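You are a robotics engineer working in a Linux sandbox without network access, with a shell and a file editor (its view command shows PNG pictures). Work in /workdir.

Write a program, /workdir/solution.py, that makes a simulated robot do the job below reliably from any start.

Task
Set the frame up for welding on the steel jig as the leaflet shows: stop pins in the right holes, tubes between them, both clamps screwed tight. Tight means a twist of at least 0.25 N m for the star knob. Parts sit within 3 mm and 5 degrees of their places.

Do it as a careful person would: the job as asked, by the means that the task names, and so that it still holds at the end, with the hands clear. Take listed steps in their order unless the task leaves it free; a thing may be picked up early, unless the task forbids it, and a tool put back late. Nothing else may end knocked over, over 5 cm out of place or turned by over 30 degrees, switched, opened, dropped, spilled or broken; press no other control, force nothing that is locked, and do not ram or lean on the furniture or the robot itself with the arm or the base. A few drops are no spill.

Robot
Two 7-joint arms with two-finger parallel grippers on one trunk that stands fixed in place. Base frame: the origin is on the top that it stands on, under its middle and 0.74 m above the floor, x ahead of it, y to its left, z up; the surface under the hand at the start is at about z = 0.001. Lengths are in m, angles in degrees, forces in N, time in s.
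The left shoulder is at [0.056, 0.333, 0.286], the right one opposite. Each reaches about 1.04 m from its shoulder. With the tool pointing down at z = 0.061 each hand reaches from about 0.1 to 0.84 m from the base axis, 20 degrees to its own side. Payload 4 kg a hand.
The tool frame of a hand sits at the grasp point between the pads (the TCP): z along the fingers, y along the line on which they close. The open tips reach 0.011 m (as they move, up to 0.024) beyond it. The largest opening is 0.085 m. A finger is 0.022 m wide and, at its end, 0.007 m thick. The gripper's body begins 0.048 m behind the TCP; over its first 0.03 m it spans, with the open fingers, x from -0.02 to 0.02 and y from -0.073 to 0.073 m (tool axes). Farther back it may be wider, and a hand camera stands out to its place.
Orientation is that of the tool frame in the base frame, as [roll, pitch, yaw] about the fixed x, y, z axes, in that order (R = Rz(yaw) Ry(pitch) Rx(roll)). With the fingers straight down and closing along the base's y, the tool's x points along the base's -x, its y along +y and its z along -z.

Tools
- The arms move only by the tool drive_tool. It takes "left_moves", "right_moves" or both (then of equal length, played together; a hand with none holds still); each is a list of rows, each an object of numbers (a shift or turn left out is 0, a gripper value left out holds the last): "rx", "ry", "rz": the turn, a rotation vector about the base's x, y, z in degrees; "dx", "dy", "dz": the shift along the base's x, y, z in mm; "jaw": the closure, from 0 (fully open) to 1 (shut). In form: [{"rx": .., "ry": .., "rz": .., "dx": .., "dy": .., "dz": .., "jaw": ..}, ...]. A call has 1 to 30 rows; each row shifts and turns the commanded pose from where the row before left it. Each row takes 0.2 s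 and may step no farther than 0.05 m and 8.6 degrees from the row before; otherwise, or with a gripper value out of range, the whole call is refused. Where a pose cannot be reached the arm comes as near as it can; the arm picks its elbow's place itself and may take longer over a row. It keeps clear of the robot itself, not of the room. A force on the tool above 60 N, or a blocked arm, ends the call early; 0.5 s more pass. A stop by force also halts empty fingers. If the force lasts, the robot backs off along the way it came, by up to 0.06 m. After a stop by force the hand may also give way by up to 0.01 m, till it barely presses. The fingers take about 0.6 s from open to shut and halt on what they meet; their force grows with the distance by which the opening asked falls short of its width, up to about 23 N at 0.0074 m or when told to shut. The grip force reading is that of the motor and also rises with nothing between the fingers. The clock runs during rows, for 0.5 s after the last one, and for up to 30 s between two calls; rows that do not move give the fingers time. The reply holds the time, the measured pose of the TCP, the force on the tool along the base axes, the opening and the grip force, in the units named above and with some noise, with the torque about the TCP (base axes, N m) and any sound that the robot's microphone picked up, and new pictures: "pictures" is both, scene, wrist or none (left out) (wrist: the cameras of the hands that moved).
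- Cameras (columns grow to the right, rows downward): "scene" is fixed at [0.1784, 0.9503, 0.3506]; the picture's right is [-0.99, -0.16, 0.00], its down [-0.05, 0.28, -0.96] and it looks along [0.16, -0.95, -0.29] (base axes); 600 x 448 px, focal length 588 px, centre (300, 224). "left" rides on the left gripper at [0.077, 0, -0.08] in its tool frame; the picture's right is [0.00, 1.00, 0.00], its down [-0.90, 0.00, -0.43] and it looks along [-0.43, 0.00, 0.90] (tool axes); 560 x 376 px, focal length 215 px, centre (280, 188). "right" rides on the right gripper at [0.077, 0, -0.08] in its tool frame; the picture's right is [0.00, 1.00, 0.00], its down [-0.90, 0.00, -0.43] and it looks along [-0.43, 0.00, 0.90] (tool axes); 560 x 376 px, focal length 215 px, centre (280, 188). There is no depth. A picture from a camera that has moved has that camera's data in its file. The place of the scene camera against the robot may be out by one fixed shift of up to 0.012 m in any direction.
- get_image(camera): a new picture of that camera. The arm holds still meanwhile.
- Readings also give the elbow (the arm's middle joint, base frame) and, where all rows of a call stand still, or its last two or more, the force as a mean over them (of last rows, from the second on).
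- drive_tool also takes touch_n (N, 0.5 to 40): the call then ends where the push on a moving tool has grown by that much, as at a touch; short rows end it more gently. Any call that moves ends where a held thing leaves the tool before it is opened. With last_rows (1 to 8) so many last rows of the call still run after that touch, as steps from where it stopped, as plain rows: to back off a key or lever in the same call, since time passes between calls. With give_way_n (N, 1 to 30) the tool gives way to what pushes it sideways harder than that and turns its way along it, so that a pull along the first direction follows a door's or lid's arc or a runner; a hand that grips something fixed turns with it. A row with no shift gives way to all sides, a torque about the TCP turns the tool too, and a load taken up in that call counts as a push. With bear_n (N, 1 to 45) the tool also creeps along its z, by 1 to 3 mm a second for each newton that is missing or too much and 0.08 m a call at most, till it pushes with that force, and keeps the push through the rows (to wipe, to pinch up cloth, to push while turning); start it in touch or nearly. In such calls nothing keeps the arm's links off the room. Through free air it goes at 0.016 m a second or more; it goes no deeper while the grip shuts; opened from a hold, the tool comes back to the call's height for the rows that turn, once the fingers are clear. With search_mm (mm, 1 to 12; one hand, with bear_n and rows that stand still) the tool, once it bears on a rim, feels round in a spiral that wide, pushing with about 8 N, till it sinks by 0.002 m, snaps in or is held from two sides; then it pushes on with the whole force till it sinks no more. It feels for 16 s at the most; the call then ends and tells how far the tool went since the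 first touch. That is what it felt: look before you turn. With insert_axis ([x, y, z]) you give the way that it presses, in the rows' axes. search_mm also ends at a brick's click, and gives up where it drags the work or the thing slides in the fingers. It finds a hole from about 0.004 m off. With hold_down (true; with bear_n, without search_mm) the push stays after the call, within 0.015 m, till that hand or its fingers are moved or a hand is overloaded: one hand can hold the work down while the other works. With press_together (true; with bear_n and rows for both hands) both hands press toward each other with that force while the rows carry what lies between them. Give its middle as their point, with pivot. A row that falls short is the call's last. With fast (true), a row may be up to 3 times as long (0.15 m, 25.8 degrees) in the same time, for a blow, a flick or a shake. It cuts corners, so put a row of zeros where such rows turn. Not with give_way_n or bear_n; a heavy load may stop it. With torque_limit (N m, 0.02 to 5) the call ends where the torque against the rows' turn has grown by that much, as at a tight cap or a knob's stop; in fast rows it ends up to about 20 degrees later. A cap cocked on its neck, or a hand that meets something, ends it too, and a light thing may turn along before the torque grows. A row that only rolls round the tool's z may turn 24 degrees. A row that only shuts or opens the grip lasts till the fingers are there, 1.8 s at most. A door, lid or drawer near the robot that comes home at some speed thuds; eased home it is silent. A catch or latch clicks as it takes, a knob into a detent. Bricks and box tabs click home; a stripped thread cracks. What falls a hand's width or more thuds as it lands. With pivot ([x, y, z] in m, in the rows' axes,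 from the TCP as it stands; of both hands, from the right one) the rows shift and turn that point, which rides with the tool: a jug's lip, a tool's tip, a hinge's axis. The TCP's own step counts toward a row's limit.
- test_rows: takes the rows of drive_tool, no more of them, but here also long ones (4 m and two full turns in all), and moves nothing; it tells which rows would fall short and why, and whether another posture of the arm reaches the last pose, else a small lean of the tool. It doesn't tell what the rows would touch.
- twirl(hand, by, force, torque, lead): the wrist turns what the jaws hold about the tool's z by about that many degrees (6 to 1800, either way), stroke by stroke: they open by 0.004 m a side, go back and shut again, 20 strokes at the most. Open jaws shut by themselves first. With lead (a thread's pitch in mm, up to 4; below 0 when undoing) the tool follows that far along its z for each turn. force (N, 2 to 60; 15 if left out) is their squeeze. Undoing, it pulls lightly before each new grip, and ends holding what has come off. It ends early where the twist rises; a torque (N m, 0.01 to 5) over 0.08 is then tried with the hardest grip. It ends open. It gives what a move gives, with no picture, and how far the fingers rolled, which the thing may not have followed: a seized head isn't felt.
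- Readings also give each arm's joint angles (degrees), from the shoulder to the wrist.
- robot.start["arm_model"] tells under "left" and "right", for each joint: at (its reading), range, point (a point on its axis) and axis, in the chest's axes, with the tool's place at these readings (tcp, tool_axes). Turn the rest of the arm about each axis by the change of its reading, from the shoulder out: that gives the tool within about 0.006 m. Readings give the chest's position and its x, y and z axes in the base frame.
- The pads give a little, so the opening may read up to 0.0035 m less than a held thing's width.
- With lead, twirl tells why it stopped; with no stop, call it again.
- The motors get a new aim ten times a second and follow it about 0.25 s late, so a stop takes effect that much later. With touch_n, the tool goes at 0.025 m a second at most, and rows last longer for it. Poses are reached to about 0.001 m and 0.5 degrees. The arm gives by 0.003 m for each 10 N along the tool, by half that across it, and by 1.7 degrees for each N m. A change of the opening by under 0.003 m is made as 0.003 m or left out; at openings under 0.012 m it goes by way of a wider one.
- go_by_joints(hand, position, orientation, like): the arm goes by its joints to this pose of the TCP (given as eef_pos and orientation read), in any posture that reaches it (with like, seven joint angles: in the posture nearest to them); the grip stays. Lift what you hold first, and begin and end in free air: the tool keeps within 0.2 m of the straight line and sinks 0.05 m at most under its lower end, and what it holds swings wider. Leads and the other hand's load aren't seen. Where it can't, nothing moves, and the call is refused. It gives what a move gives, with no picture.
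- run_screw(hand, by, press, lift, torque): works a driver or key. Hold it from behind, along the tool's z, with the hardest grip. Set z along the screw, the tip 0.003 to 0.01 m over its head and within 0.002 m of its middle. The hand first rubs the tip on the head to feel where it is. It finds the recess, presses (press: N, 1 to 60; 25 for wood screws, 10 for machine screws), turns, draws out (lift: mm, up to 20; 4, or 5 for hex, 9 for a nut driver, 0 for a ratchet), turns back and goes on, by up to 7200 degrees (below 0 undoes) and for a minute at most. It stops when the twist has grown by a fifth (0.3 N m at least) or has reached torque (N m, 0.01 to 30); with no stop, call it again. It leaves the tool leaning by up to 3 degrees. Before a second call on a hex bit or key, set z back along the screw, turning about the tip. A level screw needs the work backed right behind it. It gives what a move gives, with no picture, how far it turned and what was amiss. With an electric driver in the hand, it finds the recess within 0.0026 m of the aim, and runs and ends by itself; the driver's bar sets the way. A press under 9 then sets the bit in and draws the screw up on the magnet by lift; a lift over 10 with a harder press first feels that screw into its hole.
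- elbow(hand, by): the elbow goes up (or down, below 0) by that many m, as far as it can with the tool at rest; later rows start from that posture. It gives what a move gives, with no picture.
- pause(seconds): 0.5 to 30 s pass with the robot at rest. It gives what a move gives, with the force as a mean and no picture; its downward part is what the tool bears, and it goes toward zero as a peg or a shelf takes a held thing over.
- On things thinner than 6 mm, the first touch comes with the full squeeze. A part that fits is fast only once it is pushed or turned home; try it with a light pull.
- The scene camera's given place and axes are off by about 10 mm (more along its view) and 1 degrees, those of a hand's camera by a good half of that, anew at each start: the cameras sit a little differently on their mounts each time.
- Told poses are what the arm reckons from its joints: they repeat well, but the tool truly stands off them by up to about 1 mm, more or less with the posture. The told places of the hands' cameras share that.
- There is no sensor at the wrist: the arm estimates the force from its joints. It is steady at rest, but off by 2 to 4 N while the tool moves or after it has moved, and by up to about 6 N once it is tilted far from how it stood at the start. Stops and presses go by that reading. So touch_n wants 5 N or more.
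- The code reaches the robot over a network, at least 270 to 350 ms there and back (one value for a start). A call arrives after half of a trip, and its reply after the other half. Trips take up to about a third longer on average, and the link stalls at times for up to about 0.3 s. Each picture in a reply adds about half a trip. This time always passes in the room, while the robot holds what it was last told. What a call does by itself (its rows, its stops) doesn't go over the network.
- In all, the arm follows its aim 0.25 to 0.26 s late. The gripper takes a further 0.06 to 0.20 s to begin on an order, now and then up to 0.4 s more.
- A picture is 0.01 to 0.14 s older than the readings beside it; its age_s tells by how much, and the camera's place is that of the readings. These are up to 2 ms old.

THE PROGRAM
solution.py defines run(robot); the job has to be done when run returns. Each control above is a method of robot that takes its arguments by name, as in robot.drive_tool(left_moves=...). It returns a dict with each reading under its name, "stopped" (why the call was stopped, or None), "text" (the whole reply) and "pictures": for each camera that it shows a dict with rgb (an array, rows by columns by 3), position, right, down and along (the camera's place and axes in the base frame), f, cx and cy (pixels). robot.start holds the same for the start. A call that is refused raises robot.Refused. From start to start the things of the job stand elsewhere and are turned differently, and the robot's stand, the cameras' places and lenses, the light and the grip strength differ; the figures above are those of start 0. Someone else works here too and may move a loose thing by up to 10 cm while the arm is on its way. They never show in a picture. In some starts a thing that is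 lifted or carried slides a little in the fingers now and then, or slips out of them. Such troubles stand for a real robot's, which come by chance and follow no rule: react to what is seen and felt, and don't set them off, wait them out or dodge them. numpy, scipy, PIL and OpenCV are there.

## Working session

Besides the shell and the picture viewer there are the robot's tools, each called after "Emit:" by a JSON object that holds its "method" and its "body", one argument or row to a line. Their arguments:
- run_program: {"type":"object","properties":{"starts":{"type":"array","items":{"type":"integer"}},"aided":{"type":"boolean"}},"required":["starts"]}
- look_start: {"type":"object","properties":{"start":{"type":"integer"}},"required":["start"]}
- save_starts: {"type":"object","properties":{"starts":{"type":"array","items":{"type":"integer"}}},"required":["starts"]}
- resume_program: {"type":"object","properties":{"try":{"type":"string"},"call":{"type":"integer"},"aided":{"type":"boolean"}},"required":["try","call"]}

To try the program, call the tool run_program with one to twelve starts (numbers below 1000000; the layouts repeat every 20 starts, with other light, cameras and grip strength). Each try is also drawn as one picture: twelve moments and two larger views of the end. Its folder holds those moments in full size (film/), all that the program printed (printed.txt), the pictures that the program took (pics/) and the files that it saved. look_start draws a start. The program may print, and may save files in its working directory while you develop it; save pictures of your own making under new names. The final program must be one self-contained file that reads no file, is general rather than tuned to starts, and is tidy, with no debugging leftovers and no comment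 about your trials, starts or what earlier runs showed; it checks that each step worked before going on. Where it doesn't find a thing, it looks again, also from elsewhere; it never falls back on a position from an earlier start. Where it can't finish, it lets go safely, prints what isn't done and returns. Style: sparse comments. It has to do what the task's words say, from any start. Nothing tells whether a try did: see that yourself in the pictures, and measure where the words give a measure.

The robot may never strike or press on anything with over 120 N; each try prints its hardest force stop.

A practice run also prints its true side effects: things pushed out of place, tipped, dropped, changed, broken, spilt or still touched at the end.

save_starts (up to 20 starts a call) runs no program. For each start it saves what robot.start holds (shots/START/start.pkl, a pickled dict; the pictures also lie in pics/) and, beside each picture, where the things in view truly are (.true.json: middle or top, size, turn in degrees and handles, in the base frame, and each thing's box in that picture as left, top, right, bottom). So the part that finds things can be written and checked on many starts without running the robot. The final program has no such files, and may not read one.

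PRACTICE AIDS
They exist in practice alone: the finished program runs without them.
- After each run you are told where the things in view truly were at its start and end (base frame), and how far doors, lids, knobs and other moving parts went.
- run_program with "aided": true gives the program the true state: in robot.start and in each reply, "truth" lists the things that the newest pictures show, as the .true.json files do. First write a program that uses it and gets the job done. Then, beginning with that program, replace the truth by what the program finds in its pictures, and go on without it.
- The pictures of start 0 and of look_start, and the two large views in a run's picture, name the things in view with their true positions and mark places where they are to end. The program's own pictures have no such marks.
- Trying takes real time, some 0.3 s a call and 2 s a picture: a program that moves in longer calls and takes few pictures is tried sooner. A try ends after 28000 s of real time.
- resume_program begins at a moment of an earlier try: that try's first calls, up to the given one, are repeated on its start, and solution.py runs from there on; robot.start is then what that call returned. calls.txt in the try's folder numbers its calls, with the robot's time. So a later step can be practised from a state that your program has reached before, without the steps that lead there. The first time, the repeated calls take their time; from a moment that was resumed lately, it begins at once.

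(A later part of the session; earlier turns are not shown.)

```bash
cd /workdir; cat src/20_vision.py src/25_fit.py
```

```text
def sample(image, uv):
    """Bilinear samples of an image at any array of pixel places."""
    flat = np.reshape(uv, (-1, 2)).astype(np.float32)
    n = len(flat)
    flat = np.pad(flat, ((0, 1024 - n % 1024), (0, 0))).reshape(-1, 1024, 2)
    out = cv2.remap(image, flat, None, cv2.INTER_LINEAR, borderMode=cv2.BORDER_REPLICATE)
    return out.reshape(-1, *image.shape[2:])[:n].reshape(*np.shape(uv)[:-1], *image.shape[2:])


def edge_maps(rgb):
    """How clear an edge runs through each pixel, for eight directions of its normal."""
    smooth = cv2.GaussianBlur(np.log(rgb + 0.3), (0, 0), 0.8)
    du, dv = (cv2.Sobel(smooth, -1, *order, scale=0.125) for order in ((1, 0), (0, 1)))
    uu, uv, vv = (du * du).mean(2), (du * dv).mean(2), (dv * dv).mean(2)
    strength, angle = np.sqrt(uu + vv), np.arctan2(2 * uv, uu - vv)
    strength = ramp(strength / (strength + 0.03), 0.2, 0.85)
    return np.array([strength * ramp(np.cos(angle - k * np.pi / 4), 0.4, 0.9) for k in range(8)], np.float32)


def direction_bin(along):
    return np.round(np.arctan2(along[..., 0], -along[..., 1]) * 8 / np.pi).astype(int) % 8


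class Camera:
    """A hand camera, placed by the tool's pose and its own seat on the hand."""

    def __init__(self, arm, tool, gap, screens):
        self.arm, self.tool = arm, tool
        self.screens = screens + [box.moved(tool) for box in finger_boxes(gap)]
        self.seat(arm.eye)

    def seat(self, eye):
        T = self.tool @ eye
        self.p, self.R = T[:3, 3], T[:3, :3]

    def project(self, points):
        q = (points - self.p) @ self.R
        return q[..., :2] / np.maximum(q[..., 2:], 1e-3) * self.arm.focal + self.arm.centre

    def onto(self, uv, z):
        x = (uv - self.arm.centre) / self.arm.focal
        d = np.concatenate([x, np.ones_like(x[..., :1])], -1) @ self.R.T
        return self.p + d * (z - self.p[2]) / np.minimum(d[..., 2:], -1e-3)

    def inside(self, uv, margin=3):
        return ((uv >= margin) & (uv <= self.arm.size - 1 - margin)).all(-1)

    def shows(self, points, boxes=()):
        clear = self.inside(self.project(points))
        for box in [*self.screens, *boxes]:
            clear[clear] = ~box.hides(points[clear], self.p)
        return clear


class View(Camera):
    def __init__(self, arm, picture, screens):
        super().__init__(arm, arm.at, arm.gap, screens)
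        self.raw = np.asarray(picture['rgb'], np.float32)

    @cached_property
    def rgb(self):
        return self.raw / self.arm.white.astype(np.float32)

    @cached_property
    def tints(self):
        """How much each pixel looks like each material."""
        r, g, b = cv2.GaussianBlur(self.rgb, (0, 0), 0.8).transpose(2, 0, 1) + 0.03
        light, red, blue = (r + g + b) / 3, np.log(r / g), np.log(b / g)
        green = ramp(red, -0.05, -0.1) * ramp(blue, -0.03, -0.08)
        grey = (1 - green) * ramp(red, 0.2, 0.12) * ramp(blue, -0.32, -0.22)
        return dict(green=green, red=ramp(red, 0.4, 0.6),
                    black=grey * (0.45 * ramp(light, 1.3, 1.0) + 0.55 * ramp(light, 0.8, 0.6)),
                    brass=ramp(blue, -0.48, -0.66) * ramp(red, 0.5, 0.38),
                    steel=grey * (0.5 * ramp(light, 0.3, 0.6) + 0.5 * ramp(light, 1.05, 1.3)))

    @cached_property
    def edges(self):
        """Edge maps, from sharp to widely smeared."""
        maps = edge_maps(self.rgb)
        return [maps] + [np.array([cv2.GaussianBlur(cv2.dilate(m, np.ones((n, n))), (0, 0), n / 2) for m in maps])
                         for n in (3, 7)]


def find_jig(view):
    """The pose of the hole pattern in one picture and the number of holes that agree with it."""
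    cell, n = 0.0025, 400
    origin = view.p[:2] - cell * n / 2
    grid = np.stack(np.meshgrid(*[np.arange(n) * cell] * 2, indexing='ij'), -1) + origin
    uv = view.project(np.dstack([grid, np.full((n, n), PLATE_Z)]))
    grey = sample(view.raw.mean(2), uv) + 5
    rim = np.zeros((15, 15), np.uint8)
    rim[tuple((7.5 + ring(5.6, 24)).astype(int).T)] = 1
    dark = 1 - cv2.blur(grey, (3, 3)) / cv2.erode(cv2.blur(grey, (2, 2)), rim)
    dark = cv2.dilate(np.clip(dark / 0.4, 0, 1) * view.inside(uv), np.ones((2, 2)))
    best = -1, None
    for yaw in np.arange(-30, 31, 1.5):
        steps = np.round(apply(pose(yaw=yaw), HOLES)[:, :2] / cell).astype(int)
        score = sum(dark[80 + i:n - 80 + i, 80 + j:n - 80 + j] for i, j in steps)
        i, j = np.unravel_index(cv2.GaussianBlur(score, (0, 0), 1).argmax(), score.shape)
        if score[i, j] > best[0]:
            best = score[i, j], pose((*grid[i + 80, j + 80], PLATE_Z), yaw)
    return best[1], best[0]


def find_holes(view, jig, slack=0.0):
    """The holes that show whole: their places on the jig and their centres in the picture."""
    grey = view.raw.mean(2)
    centres = apply(jig, HOLES)
    if slack:
        steps = np.arange(-slack, slack + 1e-6, 0.001)
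        shifts = np.stack(np.meshgrid(steps, steps, [0]), -1).reshape(-1, 1, 3)
        seen = centres[view.inside(view.project(centres), 15)]
        darkness = sample(cv2.GaussianBlur(grey, (0, 0), 2), view.project(seen + shifts)).sum(1)
        centres = centres + shifts[darkness.argmin()]
    spokes = np.c_[ring(1, 24), np.zeros(24)]
    radii = np.arange(0.002, 0.0145, 0.0002)
    places, pixels = [], []
    for place, centre in zip(HOLES, centres):
        for _ in range(3):
            uv = view.project(centre + spokes[:, None] * radii[:, None])
            profile = sample(grey, uv)
            plate = np.median(profile[:, -8:], axis=1)
            level = np.median(plate)
            if (not view.inside(uv).all() or plate.std() > 0.15 * level or level < 25
                    or np.percentile(profile[:, :10], 30) > 0.6 * level):
                break
            slope = ndimage.gaussian_filter1d(profile, 2, axis=1, order=1)
            last = len(radii) - 1 - (profile < 0.8 * plate[:, None])[:, ::-1].argmax(1)
            near = np.abs(np.arange(len(radii)) - last[:, None] + 1) <= 7
            rim = spokes[:, :2] * radii[np.where(near, slope, 0).argmax(1), None]
            weight = np.ones(24)
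            for _ in range(4):
                A = np.c_[2 * rim, np.ones(24)] * weight[:, None]
                x = np.linalg.lstsq(A, (rim ** 2).sum(1) * weight, rcond=None)[0]
                radius = np.sqrt(max(x[2] + x[:2] @ x[:2], 0))
                error = np.linalg.norm(rim - x[:2], axis=1) - radius
                weight = 1 / np.hypot(1, error / 0.0003)
            centre = centre + np.r_[x[:2], 0]
        else:
            if 0.0062 < radius < 0.009 and np.percentile(np.abs(error), 80) < 0.0006:
                places.append(place)
                pixels.append(view.project(centre))
    return np.reshape(places, (-1, 3)), np.reshape(pixels, (-1, 2))


def calibrate(views, eye, jig):
    """The camera's seat on the hand and the jig's pose, from several views of the holes."""
    def unpack(x):
        return eye @ twist(x[:6]), jig @ pose((x[6], x[7], 0), np.degrees(x[8]))

    def misfit(x):
        seat, plate = unpack(x)
        errors = [x[:6] * np.repeat((20, 10), 3)]
        for view, (places, pixels) in zip(views, holes):
            view.seat(seat)
            errors.append((view.onto(pixels, PLATE_Z) - apply(plate, places))[:, :2].ravel() * 1000)
        return np.concatenate(errors)

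    for slack in (0.02, 0.0):
        holes = [find_holes(view, jig, slack) for view in views]
        fit = least_squares(misfit, np.zeros(9), loss='soft_l1', f_scale=0.4, x_scale=0.01)
        eye, jig = unpack(fit.x)
        misfit(np.zeros(9))
    good = sum(len(places) >= 6 for places, _ in holes) >= 3 and np.median(np.abs(fit.fun)) < 0.4
    return eye, jig, good


def register(view, jig):
    """The jig's pose as this one view has it."""
    places, pixels = find_holes(view, jig)
    seen = view.onto(pixels, PLATE_Z)
    trust = np.minimum(0.15 / np.linalg.norm(seen - view.p, axis=1), 1)[:, None] ** 2

    def moved(x):
        return jig @ pose((x[0], x[1], 0), x[2] * 300)

    def misfit(x):
        return np.r_[x * 400, ((seen - apply(moved(x), places))[:, :2] * trust).ravel() * 1000]

    return moved(least_squares(misfit, np.zeros(3), loss='soft_l1', f_scale=0.3, x_scale=0.001).x)


def plate_colour(views, jig):
    spots = apply(jig, HOLES[(HOLES[:, 0] < 0.09) & (HOLES[:, 1] < 0.14)] + (0.025, 0.025, 0))
    return np.median(np.vstack([sample(v.raw, v.project(spots[v.shows(spots)])) for v in views]), 0)


def facing(edges, toward):
    """Which edges show from a direction given in the part's frame."""
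    a, b = (edges[:, 6:9] * toward).sum(1), (edges[:, 9:12] * toward).sum(1)
    return np.where(edges[:, 13] > 0, (a > 0) != (b > 0), np.maximum(a, b) > np.where(a == b, 0.3, 0.1))


class Fit:
    """A part's outline laid over one or more views."""

    def __init__(self, kind, T, views, boxes=()):
        self.kind, self.T, self.views, self.boxes = kind, T, views, boxes

    def visible(self, view):
        E, skin = self.kind.edges, self.kind.skin
        eye = apply(inv(self.T), view.p)
        keep = facing(E, unit(eye - E[:, :3]))
        for k, solid in enumerate(self.kind.solids):
            keep &= (E[:, 12] // 100 == k) | ~solid.hides(E[:, :3], eye)
        E, skin = E[keep], skin[(skin[:, 3:] * unit(eye - skin[:, :3])).sum(1) > 0.3]
        return [rows[view.shows(apply(self.T, rows[:, :3]), self.boxes)] for rows in (E, skin)]

    def variants(self, frame, x):
        moves = np.tile(np.eye(4), (len(x), 1, 1))
        moves[:, :3, :3], moves[:, :3, 3] = Rotation.from_rotvec(x[:, 3:]).as_matrix(), x[:, :3]
        return frame @ moves @ inv(frame) @ self.T

    @staticmethod
    def pixels(view, poses, points):
        return view.project(points @ poses[..., :3, :3].swapaxes(-1, -2) + poses[..., None, :3, 3])

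    def search(self, frame, spread):
        """Tries many nearby poses, ever closer round the best ones."""
        mean, shape = np.zeros(6), np.diag(spread)
        parts = [(view, *self.visible(view)) for view in self.views]
        for blur in (2, 2, 2, 1, 1, 1, 0):
            x = mean + CHANCE.standard_normal((400, 6)) @ shape
            poses, score = self.variants(frame, x), -0.002 * ((x / spread) ** 2).sum(1)
            for view, E, skin in parts:
                if len(E) and len(skin):
                    uv = self.pixels(view, poses, E[:, :3])
                    bins = direction_bin(self.pixels(view, poses, E[:, :3] + 0.001 * E[:, 3:6]) - uv)
                    u, v = np.clip(np.round(uv).astype(int), 0, view.arm.size - 1).T
                    score += view.edges[blur][bins, v.T, u.T].mean(1)
                    score += 0.4 * sample(view.tints[self.kind.colour], self.pixels(view, poses, skin[:, :3])).mean(1)
            best = x[np.argsort(-score)[:30]]
            mean = best[:15].mean(0)
            shape = np.linalg.cholesky(1.5 * np.cov(best.T) + np.diag(spread / 50) ** 2).T
        self.T = self.variants(frame, best[:5].mean(0)[None])[0]
        return self

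    def offsets(self, view, E, reach):
        """For each edge point: its normal in the picture, the way to the nearest edge, that edge's strength."""
        uv = self.pixels(view, self.T, E[:, :3])
        along = unit(self.pixels(view, self.T, E[:, :3] + 0.001 * E[:, 3:6]) - uv)
        normal = along[:, ::-1] * (1, -1)
        steps = np.arange(-reach - 3, reach + 3.01, 0.25)
        lines = uv[:, None] + normal[:, None] * steps[:, None]
        profile = sum(sample(view.rgb, lines + k * along[:, None]) for k in (-1, 0, 1)) / 3
        slope = np.linalg.norm(ndimage.gaussian_filter1d(profile, 2.5, axis=1, order=1), axis=2) * 4
        peaks = (slope >= np.roll(slope, 1, 1)) & (slope >= np.roll(slope, -1, 1)) & (np.abs(steps) <= reach)
        slope /= profile.mean((1, 2))[:, None] + 0.3
        at = (peaks * slope / (slope + 0.1) / (1 + (steps / reach) ** 2)).argmax(1)
        return normal, steps[at], (slope * peaks)[np.arange(len(E)), at]

    def settle(self, frame, spread):
        """Draws the outline onto the nearest edges and rates the result."""
        total = np.zeros(6)
        for reach in (2.5, 2, 1.5, 1.5):
            poses = self.variants(frame, np.vstack([np.zeros(6), np.eye(6) * 1e-5]))
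            A, b, w = [np.diag(0.4 / spread)], [-total * 0.4 / spread], []
            for view in self.views:
                E = self.visible(view)[0]
                if len(E):
                    normal, offset, strength = self.offsets(view, E, reach)
                    uv = self.pixels(view, poses, E[:, :3])
                    A.append(((uv[1:] - uv[0]) * normal).sum(2).T / 1e-5)
                    b.append(offset)
                    w.append(ramp(strength, 0.02, 0.1))
            A, b, w, x = np.vstack(A), np.concatenate(b), np.concatenate([np.ones(6), *w]), np.zeros(6)
            for _ in range(4):
                weight = w / np.hypot(1, (A @ x - b) / (0.3 * reach) * (np.arange(len(b)) >= 6))
                x = np.linalg.lstsq(A * weight[:, None], b * weight, rcond=None)[0]
            self.T, total = self.variants(frame, x[None])[0], total + x
        return self.rate()

    def clarity(self, E):
        """How surely edges show: less in the shade at the foot, hardly where a neighbour lies flush."""
        up = self.T[2, :3]
        below = apply(self.T, E[:, :3]) - UP * 0.003
        flush = np.any([box.distance(below) < 0.0025 for box in self.boxes], axis=0) & (E[:, 9:12] @ up > 0.98)
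        foot = ((E[:, 6:9] + E[:, 9:12]) @ up < -0.5) & (E[:, 13] == 0)
        return np.where(flush, 0, np.where(foot, 0.3, 1))

    def rate(self):
        """Sets how much of the part shows, how well its edges agree and how well its colour does."""
        E = self.kind.edges
        upper = E[facing(E, self.T[2, :3] + 0.001) & (np.abs(E[:, 3:6] @ self.T[2, :3]) < 0.7), 12]
        upper = [n for n in np.unique(upper) if (upper == n).sum() > 3]
        rows, tints = [np.zeros((0, 4))], [np.zeros(1)]
        for k, view in enumerate(self.views):
            E, skin = self.visible(view)
            if len(E):
                _, offset, strength = self.offsets(view, E, 1.5)
                hits = ramp(strength, 0.025, 0.05) * ramp(np.abs(offset), 1.5, 0.9)
                rows.append(np.c_[np.full(len(E), k), E[:, 12], hits, self.clarity(E)])
                tints.append(sample(view.tints[self.kind.colour], self.pixels(view, self.T, skin[:, :3])))
        source, number, hits, weight = np.vstack(rows).T
        by_view = [source == k for k in range(len(self.views)) if (source == k).sum() > 12]
        groups = [group for group in [number == n for n in upper] + by_view if weight[group].sum() > 1.5]
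        self.shown = np.mean([(number == n).sum() > 1 for n in upper]) * (len(by_view) >= min(len(self.views), 2))
        self.match = hits @ weight / max(weight.sum(), 8)
        worst = min((np.average(hits[group], weights=weight[group]) for group in groups), default=0)
        self.agreement = (self.match + worst) / 2
        self.evidence = (hits - 0.6) @ weight
        self.tint = np.concatenate(tints).mean()
        self.good = self.agreement > 0.6 and self.tint > max(1.05 - self.agreement, 0.2) and self.shown > 0.5
        return self

    def refine(self, spread, frame=None):
        """Spread: how far the pose may be out, in mm and degrees, along the frame's axes."""
        if frame is None:
            frame = pose(apply(self.T, self.kind.middle), heading(self.T[:, 0]))
        spread = np.r_[np.array(spread[:3]) / 1000, np.radians(spread[3:])] + 1e-6
        return self.search(frame, spread).settle(frame, spread)


def candidates(view, kind, stance, floor, middle, radius, most):
    """Scores and likely poses of a part that stands in a given way on a level floor, from one view."""
    cell = 0.003 if kind.slender else 0.002
    E = kind.edges[facing(kind.edges, stance[2, :3] + 0.001)]
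    E = E[(np.abs(E[:, 3:6] @ stance[2, :3]) < 0.7) & (E[:, 12] < 100)]
    rim, along = apply(stance, E[:, :3]), E[:, 3:6] @ stance[:3, :3].T
    skin = apply(stance, kind.skin[kind.skin[:, 3:] @ stance[2, :3] > 0.6, :3])[:24]
    reach = np.linalg.norm(rim[:, :2], axis=1).max()
    pad, n = int(reach / cell) + 2, 2 * int(radius / cell)
    steps = (np.arange(n + 2 * pad) - n / 2 - pad) * cell
    grid = np.dstack([*np.meshgrid(steps + middle[0], steps + middle[1]), np.full((len(steps),) * 2, floor + rim[:, 2].mean())])
    uv, hidden = view.project(grid), ~view.shows(grid)
    tint = sample(view.tints[kind.colour], uv) * ~hidden
    if tint.sum() < 30:
        return []
    edges = np.array([cv2.dilate(m, np.ones((2, 2))) for m in edge_maps(sample(view.rgb, uv))])
    edges[:, hidden], tint[hidden] = 0.3, 0.3
    span = 360 / sum(abs((stance @ S @ inv(stance))[2, 2] - 1) < 1e-6 for S in kind.symmetries)
    best, best_yaw = np.zeros((n, n)), np.zeros((n, n))

    def window(image, point):
        u, v = np.round(point[:2] / cell).astype(int) + pad
        return image[v:v + n, u:u + n]

    for yaw in np.arange(0, span, np.degrees(1.6 * cell / reach)):
        R = turn(UP, yaw).T
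        score = (sum(window(edges[k], p) for p, k in zip(rim @ R, direction_bin(along @ R))) / len(rim)
                 * sum(window(tint, p) for p in skin @ R) / len(skin))
        best_yaw[score > best], best = yaw, np.maximum(best, score)
    peaks = np.argwhere((best == ndimage.maximum_filter(best, int(0.024 / cell))) & (best > 0.2))
    peaks = sorted(map(tuple, peaks), key=lambda at: -best[at])[:most]
    return [(best[v, u], pose((*grid[v + pad, u + pad, :2], floor), best_yaw[v, u]) @ stance) for v, u in peaks]
```

```bash
cd /workdir; cat src/30_arm.py src/40_bench.py
```

```text
class Trouble(Exception):
    """A step did not go as planned and may be tried again."""


class Stuck(Exception):
    """The job cannot go on."""


class Arm:
    UPPER, FORE, HAND = 0.4208, 0.3143, 0.3097
    FULL = 0.085

    def __init__(self, link, name):
        self.link, self.name = link, name
        self.side = 1 if name == 'left' else -1
        model, picture = link.reply['arm_model'][name], link.reply['pictures'][name]
        self.foot = np.r_[np.add(link.reply['chest position'], model['point'][0])[:2], 0]
        self.shoulder = self.foot + UP * link.reply['chest position'][2]
        self.aim = self.at
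        self.held = self.grasp = self.width = self.jig = self.view = None
        axes = Rotation.from_matrix(np.c_[picture['right'], picture['down'], picture['along']])
        self.eye = inv(self.at) @ pose(picture['position'], R=axes.as_matrix())
        self.focal, self.centre = picture['f'], np.array([picture['cx'], picture['cy']]) - 0.5
        self.size = np.array(np.shape(picture['rgb'])[1::-1])
        self.white = np.full(3, 100.0)

    def read(self, what):
        return self.link.reply[f'{self.name}_{what}']

    @property
    def at(self):
        R = Rotation.from_euler('xyz', self.read('orientation'), degrees=True).as_matrix()
        return pose(self.read('eef_pos'), R=R)

    @property
    def gap(self):
        return self.read('finger_gap')

    @property
    def lost_hold(self):
        return self.held is not None and self.gap < self.width - 0.01

    def links(self):
        T = self.at
        joints = [self.shoulder, np.array(self.read('elbow')), apply(T, (0, 0, -self.HAND)), apply(T, (0, 0, -0.05))]
        return [Box.rod(a, b, r) for a, b, r in zip(joints, joints[1:], (0.06, 0.06, 0.09))]

    def posture(self, T):
        """The right-handed joint angles for a pose with the elbow straight up, and the arm's stretch."""
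        z = T[:3, 2]
        span = T[:3, 3] - self.HAND * z - self.shoulder
        stretch = np.linalg.norm(span)
        out = unit(span * (1, 1, 0))
        across = np.cross(UP, out)
        at_shoulder = (self.UPPER ** 2 + stretch ** 2 - self.FORE ** 2) / (2 * self.UPPER * stretch)
        at_elbow = (stretch ** 2 - self.UPPER ** 2 - self.FORE ** 2) / (2 * self.UPPER * self.FORE)
        lift = np.arccos(span[2] / stretch) - np.arccos(np.clip(at_shoulder, -1, 1))
        flex = np.arccos(np.clip(at_elbow, -1, 1))
        fore = np.sin(lift + flex) * out + np.cos(lift + flex) * UP
        hinge = np.cross(fore, z)
        hinge = unit(hinge * np.sign(hinge @ across + 0.15) + 0.05 * across)
        swing = np.arctan2(np.cross(across, hinge) @ fore, across @ hinge)
        bend = np.arctan2(np.cross(fore, z) @ hinge, fore @ z)
        roll = np.arctan2(hinge @ T[:3, 0], -hinge @ T[:3, 1])
        return np.degrees([np.arctan2(out[1], out[0]), lift, 0, flex, -swing, bend, roll]), stretch

    def strain(self, T):
        """How awkward a pose is; infinite when it is out of reach."""
        (azimuth, lift, _, _, swing, bend, roll), stretch = self.posture(T)
        apart_by = np.linalg.norm((apply(T, (0, 0, -self.HAND)) - self.link.other(self).shoulder)[:2])
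        if (not 0.25 < stretch < 0.728 or lift < 0 or apart_by < 0.18 or not -94 < self.side * azimuth < 165
                or max(abs(bend), abs(swing)) > 112 or abs(roll) > 165):
            return np.inf
        return (max(0.28 - stretch, 0) * 20 + max(stretch - 0.62, 0) * 15 + max(12 - lift, 0) / 8
                + max(abs(roll) - 115, 0) / 20 + max(abs(swing) - 45, 0) / 40 + max(0.26 - apart_by, 0) * 15
                + max(-self.side * azimuth - 80, 0) / 12)

    def roll(self):
        """The present wrist roll, on the side of its stop where the last joint really is."""
        joint = -self.side * self.read('joint angles')[6]
        return joint + wrap(self.posture(self.aim)[0][6] - joint)

    def swivel(self):
        return abs(self.read('joint angles')[2])

    def route(self, A, B, height, roll, pace=1.0):
        """Poses from A up to a height, across and down to B that keep the wrist off its stop."""
        def split(T):
            tilt = turn(unit(np.cross(-UP, T[:3, 2])), np.degrees(np.arccos(np.clip(-T[2, 2], -1, 1))))
            yaw = heading(-(tilt.T @ T[:3, 0]))
            return yaw, rotvec(tool_axes(yaw).T @ T[:3, :3])

        (yaw_a, tilt_a), (yaw_b, tilt_b) = split(A), split(B)
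        a, b = (T[:2, 3] - self.foot[:2] for T in (A, B))
        swing, lengths = heading(b) - heading(a), np.linalg.norm([a, b], axis=1)
        best = np.inf, None
        for spin in wrap(yaw_b - yaw_a) + np.array([0, 360, -360]):
            across = []
            for s in np.linspace(0, 1, 3 + int(max(np.linalg.norm(b - a) / 0.045, abs(spin) / 16, abs(swing) / 12))):
                xy, turned = a + s * (b - a), s ** pace if pace >= 1 else 1 - (1 - s) ** (1 / pace)
                radius = max(np.linalg.norm(xy), min(np.interp(s, (0, 1), lengths), 0.36))
                angle = heading(xy) if abs(swing) < 120 else heading(a) + s * swing
                tilt = Rotation.from_rotvec(tilt_a + turned * (tilt_b - tilt_a), degrees=True).as_matrix()
                z = max(height, np.interp(s, (0, 1), (A[2, 3], B[2, 3])))
                across.append(pose(self.foot + turn(UP, angle) @ (radius, 0, z), R=tool_axes(yaw_a + turned * spin) @ tilt))
            end = abs(np.unwrap([roll] + [self.posture(T)[0][6] for T in across], period=360)[-1])
            if end < best[0]:
                best = end, across + [B]
            if end < 180:
                break
        return best[1]

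    def rows(self, path, step, angle):
        """Rows of at most step m and angle degrees that follow the path."""
        poses, rows = [self.aim, *path], []
        for A, B in zip(poses, poses[1:]):
            shift, spin = B[:3, 3] - A[:3, 3], rotvec(B[:3, :3] @ A[:3, :3].T)
            n = int(np.ceil(max(np.linalg.norm(shift) / step, np.linalg.norm(spin) / angle) - 1e-4))
            rows += [np.r_[shift * 1000, spin] / max(n, 1)] * n
        return rows or [np.zeros(6)]

    def spelled(self, rows, gap=None):
        moves = [dict(zip(('dx', 'dy', 'dz', 'rx', 'ry', 'rz'), map(float, row))) for row in rows]
        if gap is not None:
            moves[0]['jaw'] = float(np.clip(1 - gap / self.FULL, 0, 1))
        return {f'{self.name}_moves': moves}

    def reaches(self, path):
        keep = np.unique(np.linspace(0, len(path) - 1, 30).round().astype(int))
        try:
            return 'short' not in self.link.robot.test_rows(**self.spelled(self.rows([path[i] for i in keep], 9, 180)))['text']
        except self.link.robot.Refused:
            return False

    def move(self, path, step=0.048, gap=None, **options):
        """Follows a path; tells whether it ended early, at a touch."""
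        rows = self.rows(np.reshape(path, (-1, 4, 4)), step, 8.4)
        for first in range(0, len(rows), 30):
            batch, start = rows[first:first + 30], self.aim
            stopped = self.link.call('drive_tool', **self.spelled(batch, gap), **options)['stopped'] or ''
            for row in batch:
                self.aim = pose(self.aim[:3, 3] + row[:3] / 1000,
                                R=Rotation.from_rotvec(row[3:], degrees=True).as_matrix() @ self.aim[:3, :3])
            touched = 'as much as was asked' in stopped
            if touched:
                way = unit(self.aim[:3, 3] - start[:3, 3])
                self.aim = shifted(start, way * (way @ (self.at[:3, 3] - start[:3, 3])))
            off, askew = apart(self.aim, self.at)
            if off > 0.003 or askew > 1.5 or (stopped and not touched):
                self.aim = self.at
            if self.lost_hold:
                raise Trouble(f'the {self.held.kind.name} slipped out')
            if touched:
                return True
            if stopped or off > 0.012 or askew > 6:
                raise Trouble(f'the {self.name} arm did not get there: {stopped}')
        return False

    def shift(self, by, **options):
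        return self.move(shifted(self.aim, by), **options)

    def grip(self, gap):
        self.move(self.aim, gap=gap)

    def home_in(self, T, heights):
        """Comes down over a pose in steps, making up for the mean miss of the steps before."""
        misses, slack = [], np.zeros(6)
        for height in heights:
            self.move(pose(T[:3, 3] + (*slack[:2], height), R=twist(slack)[:3, :3] @ T[:3, :3]), step=0.02)
            askew = np.radians(rotvec(self.aim[:3, :3] @ self.at[:3, :3].T))
            misses.append(np.r_[self.aim[:3, 3] - self.at[:3, 3], askew])
            slack = np.mean(misses, axis=0)

    def straighten(self, T=None):
        """Goes by the joints to a pose, or stays, with the elbow straight up."""
        T = self.aim if T is None else T
        like = self.posture(T)[0] * np.resize([-self.side, 1], 7)
        try:
            self.link.call('go_by_joints', hand=self.name, position=T[:3, 3].tolist(), like=like.tolist(),
                           orientation=Rotation.from_matrix(T[:3, :3]).as_euler('xyz', degrees=True).tolist())
        except self.link.robot.Refused:
            return False
        self.aim = T if apart(T, self.at)[0] < 0.003 else self.at
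        return apart(T, self.at)[0] < 0.01


class Link:
    """The robot, its newest readings and its two arms."""

    def __init__(self, robot):
        self.robot, self.reply = robot, robot.start
        self.arms = [Arm(self, 'right'), Arm(self, 'left')]

    def call(self, tool, **arguments):
        self.reply = getattr(self.robot, tool)(**arguments)
        return self.reply

    def other(self, arm):
        return self.arms[arm is self.arms[0]]

    def trunk(self):
        return [Box.rod(np.zeros(3), UP * 0.05, 0.044), Box(pose((-0.015, 0, 0.09)), (0.094, 0.03, 0.022)),
                Box.rod(UP * 0.1, np.array([-0.17, 0, 0.8]), 0.025),
                *(Box.rod(arm.foot, arm.shoulder, 0.052) for arm in self.arms)]

    @lru_cache
    def berth(self, arm):
        """The room round the trunk and the other, parked arm that a hand stays out of."""
        shoulder = self.other(arm).shoulder
        return [Box(box.T, box.half, box.radius + 0.016)
                for box in self.trunk() + [Box.rod(shoulder, shoulder + UP * 0.4, 0.06)]]


class Part:
    def __init__(self, kind, T, strayed):
        self.kind, self.T, self.strayed = kind, T, strayed

    @property
    def middle(self):
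        return apply(self.T, self.kind.middle)


class Bench:
    """What is known of the work place, and the moves among its things."""
    CELL = 0.005

    def __init__(self, robot):
        self.link = Link(robot)
        self.arms = self.link.arms
        self.jig = self.rack = None
        self.leaflet = -0.32, 0.32
        self.parts = []
        self.cells = np.dstack([*np.mgrid[-0.55:0.42:self.CELL, -0.65:0.8:self.CELL]])
        self.bare = np.zeros(self.cells.shape[:2], bool)
        self.outline = np.zeros((1, 1, 2), np.int32)

    def stands(self):
        """The leaflet stand behind the jig, and the room kept for the next work place's."""
        if self.jig is None:
            return []
        slope = pose(R=turn((0, 1, 0), 27)) @ pose((0.08, 0, 0.14))
        return [Box(self.jig @ pose((0.165, (a + b) / 2, -PLATE_Z)) @ slope, (0.08, (b - a) / 2, 0.165))
                for a, b in (self.leaflet, (0.57, 1.05))]

    def plate(self):
        return Box(self.jig @ pose((0, 0, -PLATE_Z / 2)), (0.125, 0.175, PLATE_Z / 2))

    def studs(self):
        return [Box(self.jig @ pose((0, y, 0)), (0.004, 0.004, STUD_Z - PLATE_Z)) for y in (-0.05, 0.05)]

    def things(self, without=None):
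        """What a part may rest on, besides the bench top."""
        skipped = [without] + [arm.held for arm in self.arms]
        return ([self.plate()] + [self.rack] * (self.rack is not None)
                + [box for part in self.parts if part not in skipped for box in part.kind.boxes(part.T)])

    def obstacles(self, without=None):
        fixed = [Box(pose((0, 0, -0.5)), (3, 3, 0.5))] + self.link.trunk()
        if self.jig is None:
            return fixed + [Box(pose((0.9, 0, 0)), (0.45, 3, 0.28))]
        wall = Box(self.jig @ pose((0.91, 0, 0)), (0.5, 3, 3))
        return fixed + [wall] + self.stands() + self.studs() + self.things(without)

    def floor(self, z=0.0):
        """The cells of the bench top, in the base frame."""
        return apply(self.jig, np.dstack([self.cells, np.full(self.bare.shape, z - PLATE_Z)]))

    def cell_of(self, points):
        at = np.round((apply(inv(self.jig), points)[..., :2] - self.cells[0, 0]) / self.CELL).astype(int)
        return tuple(np.moveaxis(np.clip(at, 0, np.array(self.bare.shape) - 1), -1, 0))

    def way(self, arm, A, B, roll, gaps, load, grasp, links=()):
        """The lowest route from A to B that passes everything, or None."""
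        balls, margin = np.vstack([hand_balls(gap) for gap in gaps]), 0.015
        obstacles = [*self.obstacles(load), Box(SAME, (3, 3, 0.025)), *links]
        if load:
            points = load.kind.balls
            balls = np.vstack([balls, np.c_[apply(inv(grasp), points[:, :3]), points[:, 3]]])
            margin = 0.007 + 0.03 * load.kind.length
        for height in np.arange(max(min(A[2, 3], B[2, 3]), 0.05), 0.42, 0.012):
            for pace in (1, 3, 1 / 3):
                path = arm.route(A, B, height, roll, pace)
                across = [T for P, Q in zip(path[:-2], path[1:-1]) for T in (P, (P + Q) / 2, Q)]
                if (all(0.247 < arm.posture(T)[1] < 0.732 for T in path)
                        and clearance(balls, across, obstacles) > margin):
                    return path
        return None

    def travel(self, arm, T, gap=None):
        """Takes a hand, with what it holds, to a pose; tells whether it found a way."""
        other = self.link.other(arm)
        if T is not self.rest(arm):
            self.park(other)
        for again in (False, True):
            path = self.way(arm, arm.aim, T, arm.roll(), (arm.gap, arm.gap if gap is None else gap), arm.held, arm.grasp, other.links())
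            if path and arm.reaches(path):
                arm.move(path, 0.03 if arm.held else 0.048, gap)
                if not arm.held and arm.swivel() > 25:
                    arm.straighten()
                return True
            if arm.held or again or arm.swivel() < 8 or not arm.straighten():
                break
        return False

    @lru_cache
    def rest(self, arm):
        return pose(arm.foot + turn(UP, 62 * arm.side) @ (0.41, 0, 0.29), R=tool_axes(62 * arm.side + 180))

    def park(self, arm):
        rest = self.rest(arm)
        if apart(arm.aim, rest)[0] > 0.02 and not (self.travel(arm, rest) or arm.straighten(rest)):
            raise Trouble(f'the {arm.name} arm cannot get out of the way')

    def withdraw(self, arm, by):
        for way, length in product((away(arm.aim), -arm.aim[:3, 2]), (by, 0.065, 0.04)):
            T = shifted(arm.aim, way * length)
            if 0.247 < arm.posture(T)[1] < 0.73 and arm.reaches([T]):
                return arm.move(T)
        arm.shift(away(arm.aim) * 0.04)
```

```bash
cd /workdir; cat src/48_handler.py
```

```text
Stop = namedtuple('Stop', 'cost T gap roll')
Plan = namedtuple('Plan', 'cost arm grip pick drop path', defaults=[None])


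class Handler(Lookout):
    """Takes parts up and lays them down."""
    STEEPEST, SLANT_COST = 66, 1 / 12

    def __init__(self, robot):
        super().__init__(robot)
        self.shunned = []

    def dislike(self, arm, tool):
        """The cost of coming near poses that have failed with this arm."""
        gaps = [apart(tool, T) for other, T in self.shunned if other is arm]
        cost = sum(1.5 + 6 * ramp(askew, 25, 8) for off, askew in gaps if off < 0.05)
        return cost if cost < 7 else np.inf

    def stops(self, arm, kind, T, grip, spares, obstacles):
        """The ways in which a hand can stand with a grip at a part at T, given room for wider openings."""
        found, obstacles = [], obstacles + self.link.berth(arm)
        for same in T @ kind.symmetries:
            tool = same @ grip.T
            slant = np.degrees(np.arccos(np.clip(-tool[2, 2], -1, 1)))
            if slant > self.STEEPEST or arm.strain(shifted(tool, UP * 0.07)) == np.inf:
                continue
            cost = arm.strain(tool) + self.dislike(arm, tool) + slant * self.SLANT_COST
            if cost == np.inf:
                continue
            way = [shifted(tool, away(tool) * h) for h in (0, 0.012, 0.03, 0.06)]
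            for k, spare in enumerate(spares):
                balls, gap = hand_balls(grip.width + spare), grip.width + max(spare - 0.005, 0.007)
                body = balls[balls[:, 3] > 0.005]
                room = clearance(balls, way, obstacles)
                if room > 0.001 and clearance(body, tool, kind.boxes(same)) > -0.001:
                    crowd = ramp(clearance(body, way, obstacles), 0.02, 0) + ramp(room, 0.0025, 0)
                    found.append(Stop(cost + crowd + 0.6 * k * k, tool, gap, arm.posture(tool)[0][6]))
                    break
        return found

    def picks(self, part, T):
        """A function that gives the stops at which an arm can take a part at T by one of its grips."""
        obstacles = self.obstacles(part)

        @lru_cache(None)
        def of(arm, k):
            found = []
            for stop in self.stops(arm, part.kind, T, part.kind.grips[k], (0.017, 0.012, 0.007), obstacles):
                off, askew = apart(shifted(stop.T, UP * 0.1), arm.aim)
                tips = apply(stop.T, np.outer((1, -1), (0, stop.gap / 2 + 0.008, 0)) + (0, 0, 0.02))
                unknown = (tips[:, 2] < 0.02) & ~self.bare[self.cell_of(tips)]
                found.append(stop._replace(cost=stop.cost + off + askew / 300 + unknown.mean()))
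            return found
        return of

    def plans(self, part, T, goal, picks):
        """The ways to take a part from T to a goal, the handiest first."""
        kind, obstacles, found = part.kind, self.obstacles(part), []
        slants = np.array([kind.slants(T), kind.slants(goal)])
        bounds = [grip.cost for grip in kind.grips] + slants.sum(0) * self.SLANT_COST
        for k in np.argsort(bounds):
            if slants[:, k].max() > self.STEEPEST:
                continue
            found.sort(key=lambda plan: -plan.cost)
            while found and found[-1].cost < bounds[k] + 0.3:
                yield found.pop()
            grip = kind.grips[k]
            for arm in self.arms:
                drops = picks(arm, k) and self.stops(arm, kind, goal, grip, (0.006,), obstacles)
                pairs = [Plan(grip.cost + pick.cost + drop.cost + abs(drop.roll - pick.roll) / 150, arm, grip, pick, drop)
                         for pick, drop in product(picks(arm, k), drops)]
                found += sorted(pairs, key=lambda plan: plan.cost)[:4]
        yield from sorted(found, key=lambda plan: plan.cost)

    def plan(self, part, T, goal, picks=None):
        """The handiest way to take a part from T to a goal for which there is a route, or None."""
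        failed = []
        for plan in self.plans(part, T, goal, picks or self.picks(part, T)):
            if any(arm is plan.arm and max(apart(a, plan.pick.T)[1], apart(b, plan.drop.T)[1]) < 20 for arm, a, b in failed):
                continue
            over = shifted(plan.drop.T, UP * 0.04)
            path = self.way(plan.arm, plan.pick.T, over, plan.pick.roll, [plan.grip.width], part, plan.grip.T)
            if path:
                return plan._replace(path=path)
            failed.append((plan.arm, plan.pick.T, plan.drop.T))
            if len(failed) > 10:
                break
        return None

    def out_of_the_way(self, p):
        return min(abs(np.linalg.norm((p - arm.foot)[:2]) - 0.43) for arm in self.arms)

    def free_spots(self, part):
        """Poses on the bench top with room for a part, the handiest first."""
        floor = self.floor(0.012)
        room = ndimage.distance_transform_edt(ndimage.binary_closing(self.bare, iterations=2)) * self.CELL
        room = np.min([room] + [box.distance(floor) for box in self.obstacles(part)[1:]], axis=0)
        line = np.outer(np.linspace(-0.5, 0.5, 9), (part.kind.length, 0, 0))
        spots = []
        for p, yaw in product(floor[::8, ::8][room[::8, ::8] > 0.035] * (1, 1, 0), range(0, 360, 30)):
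            T = pose(p, yaw)
            clear = room[self.cell_of(apply(T, line))].min()
            if clear > 0.03:
                cost = 3 * np.linalg.norm(p - part.middle) + 8 * self.out_of_the_way(p) - 40 * min(clear, 0.07)
                spots.append((cost + CHANCE.random(), T))
        return [T for _, T in sorted(spots, key=lambda spot: spot[0])[:50]]

    def detour(self, part, goal=None):
        """A plan that lays a part down where it can go on to a goal, or else as upright as can be."""
        picks, spots, fallback = self.picks(part, part.T), self.free_spots(part), None
        for release, stance in part.kind.releases():
            plans = ((self.plan(part, part.T, spot @ release, picks), spot @ stance) for spot in spots)
            for plan, after in islice((each for each in plans if each[0]), 4):
                if goal is None or self.plan(part, after, goal):
                    return plan
                fallback = fallback or plan
        return fallback

    def shun(self, arm, T):
        self.shunned.append((arm, T))
        return False

    def pick(self, part, plan):
        """Takes a part up by a plan; gives False if that has to be planned anew."""
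        arm, pick, before = plan.arm, plan.pick.T, part.T
        hover = 0.14 if part.kind is LONG else 0.085
        hovers = [shifted(pick, way * h) for h in (hover, hover - 0.03) for way in (away(pick), UP)]
        if not any(arm.strain(T) < np.inf and self.travel(arm, T, plan.pick.gap) for T in hovers):
            return self.shun(arm, pick)
        if not self.spot(part, self.look(arm)):
            self.shun(arm, pick)
            self.find_again(part)
            raise Trouble(f'the {part.kind.name} is not where it was')
        off, askew = apart(part.T, before)
        if off > 0.006 or askew > 8:
            return False
        pick = part.T @ inv(before) @ pick
        start = shifted(pick, away(pick) * 0.036)
        if not arm.reaches([start, pick, *plan.path, plan.drop.T]):
            return self.shun(arm, plan.drop.T if arm.reaches([start, pick, plan.path[0]]) else pick)
        arm.move(start)
        if arm.shift(pick[:3, 3] - arm.at[:3, 3], step=0.005, touch_n=9):
            arm.shift(away(pick) * 0.0015)
        if apart(arm.at, pick)[0] < 0.005:
            if self.close_on(arm, part, pick, plan.grip):
                return True
            arm.grip(plan.pick.gap)
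        arm.move(shifted(pick, away(pick) * 0.06))
        return self.shun(arm, pick)

    def close_on(self, arm, part, pick, grip):
        """Shuts the fingers; tells whether they hold the part as they should."""
        arm.grip(0)
        if abs(arm.gap - grip.width) > 0.004:
            arm.grip(0)
        if abs(arm.gap - grip.width) > 0.004:
            return False
        arm.grasp = grip.T @ pose(apply(inv(pick), arm.at[:3, 3]) * (1, 0, 1))
        if part.kind.slender and not self.in_hand(arm, part.kind, self.look(arm)):
            return False
        arm.held, arm.width, part.T = part, arm.gap, pick @ inv(grip.T)
        return True

    def take(self, part, planner):
        """Takes a part up by the first plan that works; gives that plan, or None if there is none."""
        for _ in range(12):
            plan = planner()
            if plan is None or self.pick(part, plan):
                return plan
        self.find_again(part)
        raise Trouble(f'the {part.kind.name} could not be taken')

    def release(self, arm):
        part, arm.held = arm.held, None
        part.T, part.strayed = arm.at @ inv(arm.grasp), True
        arm.grip(min(arm.gap + 0.007, Arm.FULL))
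        self.withdraw(arm, 0.13 if part.kind is LONG else 0.09)
        return part

    def set_down(self, arm, T):
        """Lays the held part down at T, or failing that where it is, and finds out how it lies."""
        depth = arm.at[2, 3]
        if self.travel(arm, shifted(T @ arm.grasp, UP * 0.06)):
            self.in_hand(arm, arm.held.kind, self.look(arm))
            arm.move(shifted(T @ arm.grasp, UP * 0.03))
            depth = 0.036
        else:
            self.shun(arm, T @ arm.grasp)
        arm.shift(-UP * depth, step=0.005, touch_n=6)
        self.find_again(self.release(arm))

    def lay_aside(self, part, goal=None):
        plan = self.take(part, lambda: self.detour(part, goal))
        if plan:
            self.set_down(plan.arm, plan.drop.T @ inv(plan.grip.T))
        return plan is not None

    def ways_out(self, part):
        """Level shifts that give a part more room, the best first."""
        rim = apply(part.T, part.kind.balls[:, :3])
        low = rim[:, 2].min()
        walls = [box for box in self.obstacles(part) if box.top > low + 0.006]

        def room(by):
            return np.min([box.distance(rim + by) for box in walls], axis=0)

        def unsafe(by):
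            if low > RACK_Z + 0.004:
                return float(self.plate().distance((part.middle + by) * (1, 1, 0) + UP * PLATE_Z / 2) > -0.015)
            return 1 - self.bare[self.cell_of(rim + by)].mean()

        def cost(by):
            cramped = ramp(room(by), 0.025, 0)
            return (4 * cramped.mean() + cramped.max() + 5 * unsafe(by) + 4 * np.linalg.norm(by)
                    + 8 * self.out_of_the_way(part.middle + by))

        here = np.zeros(3)
        shifts = [np.r_[by, 0] for length in (0.025, 0.045, 0.07, 0.1) for by in ring(length, 24)]
        return sorted((by for by in shifts if cost(by) < cost(here) and unsafe(by) < unsafe(here) + 0.05
                       and min(room(s * by).min() for s in np.linspace(0.1, 1, 10)) > min(room(here).min(), 0.002) - 0.002),
                      key=cost)

    def drag_clear(self, part):
        """Draws a hemmed-in part out under the shut finger tips; tells whether there was a way to."""
        rim, balls = apply(part.T, part.kind.balls[:, :3]), hand_balls(0)
        for by in self.ways_out(part)[:12]:
            options = []
            for arm, along, yaw, lean in product(self.arms, (0, 0.25, -0.25), range(0, 360, 30), (0, 25, -25)):
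                spot = part.middle + part.T[:3, 0] * along * part.kind.length * part.kind.slender
                spot[2] = rim[np.linalg.norm((rim - spot)[:, :2], axis=1) < 0.032, 2].max()
                T = pose(spot, R=tool_axes(yaw, lean)) @ pose((0, 0, -tip_reach(0)))
                path = [shifted(T, step) for step in (UP * 0.06, 0, by / 2, by)]
                cost = sum(map(arm.strain, path)) + 8 * abs(along) + abs(lean) / 10 + apart(T, arm.aim)[1] / 300
                if cost < np.inf and clearance(balls, path, self.obstacles(part) + self.link.berth(arm)) > 0.003:
                    options.append((cost, arm, path))
            for _, arm, path in sorted(options, key=lambda option: option[0])[:3]:
                if self.travel(arm, path[0], 0) and arm.reaches(path):
                    arm.shift(-UP * 0.04)
                    if arm.shift(-UP * 0.03, step=0.005, touch_n=6):
                        arm.move(arm.aim, bear_n=8)
                        arm.shift(by, step=0.005, bear_n=8)
                        part.T = shifted(part.T, by)
                    self.withdraw(arm, 0.07)
                    self.find_again(part)
                    return True
        return False

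    def free_hands(self):
        """After a mishap: puts back what is held, and looks for what has slipped out."""
        for arm in self.arms:
            if arm.held and not arm.lost_hold:
                try:
                    self.set_down(arm, arm.held.T)
                except Trouble:
                    if arm.held and not arm.lost_hold:
                        arm.shift(-UP * arm.at[2, 3], step=0.005, touch_n=6)
                        self.find_again(self.release(arm))
            if arm.held:
                part, arm.held = arm.held, None
                part.T = arm.at @ inv(arm.grasp)
                self.withdraw(arm, 0.08)
                self.find_again(part)
```

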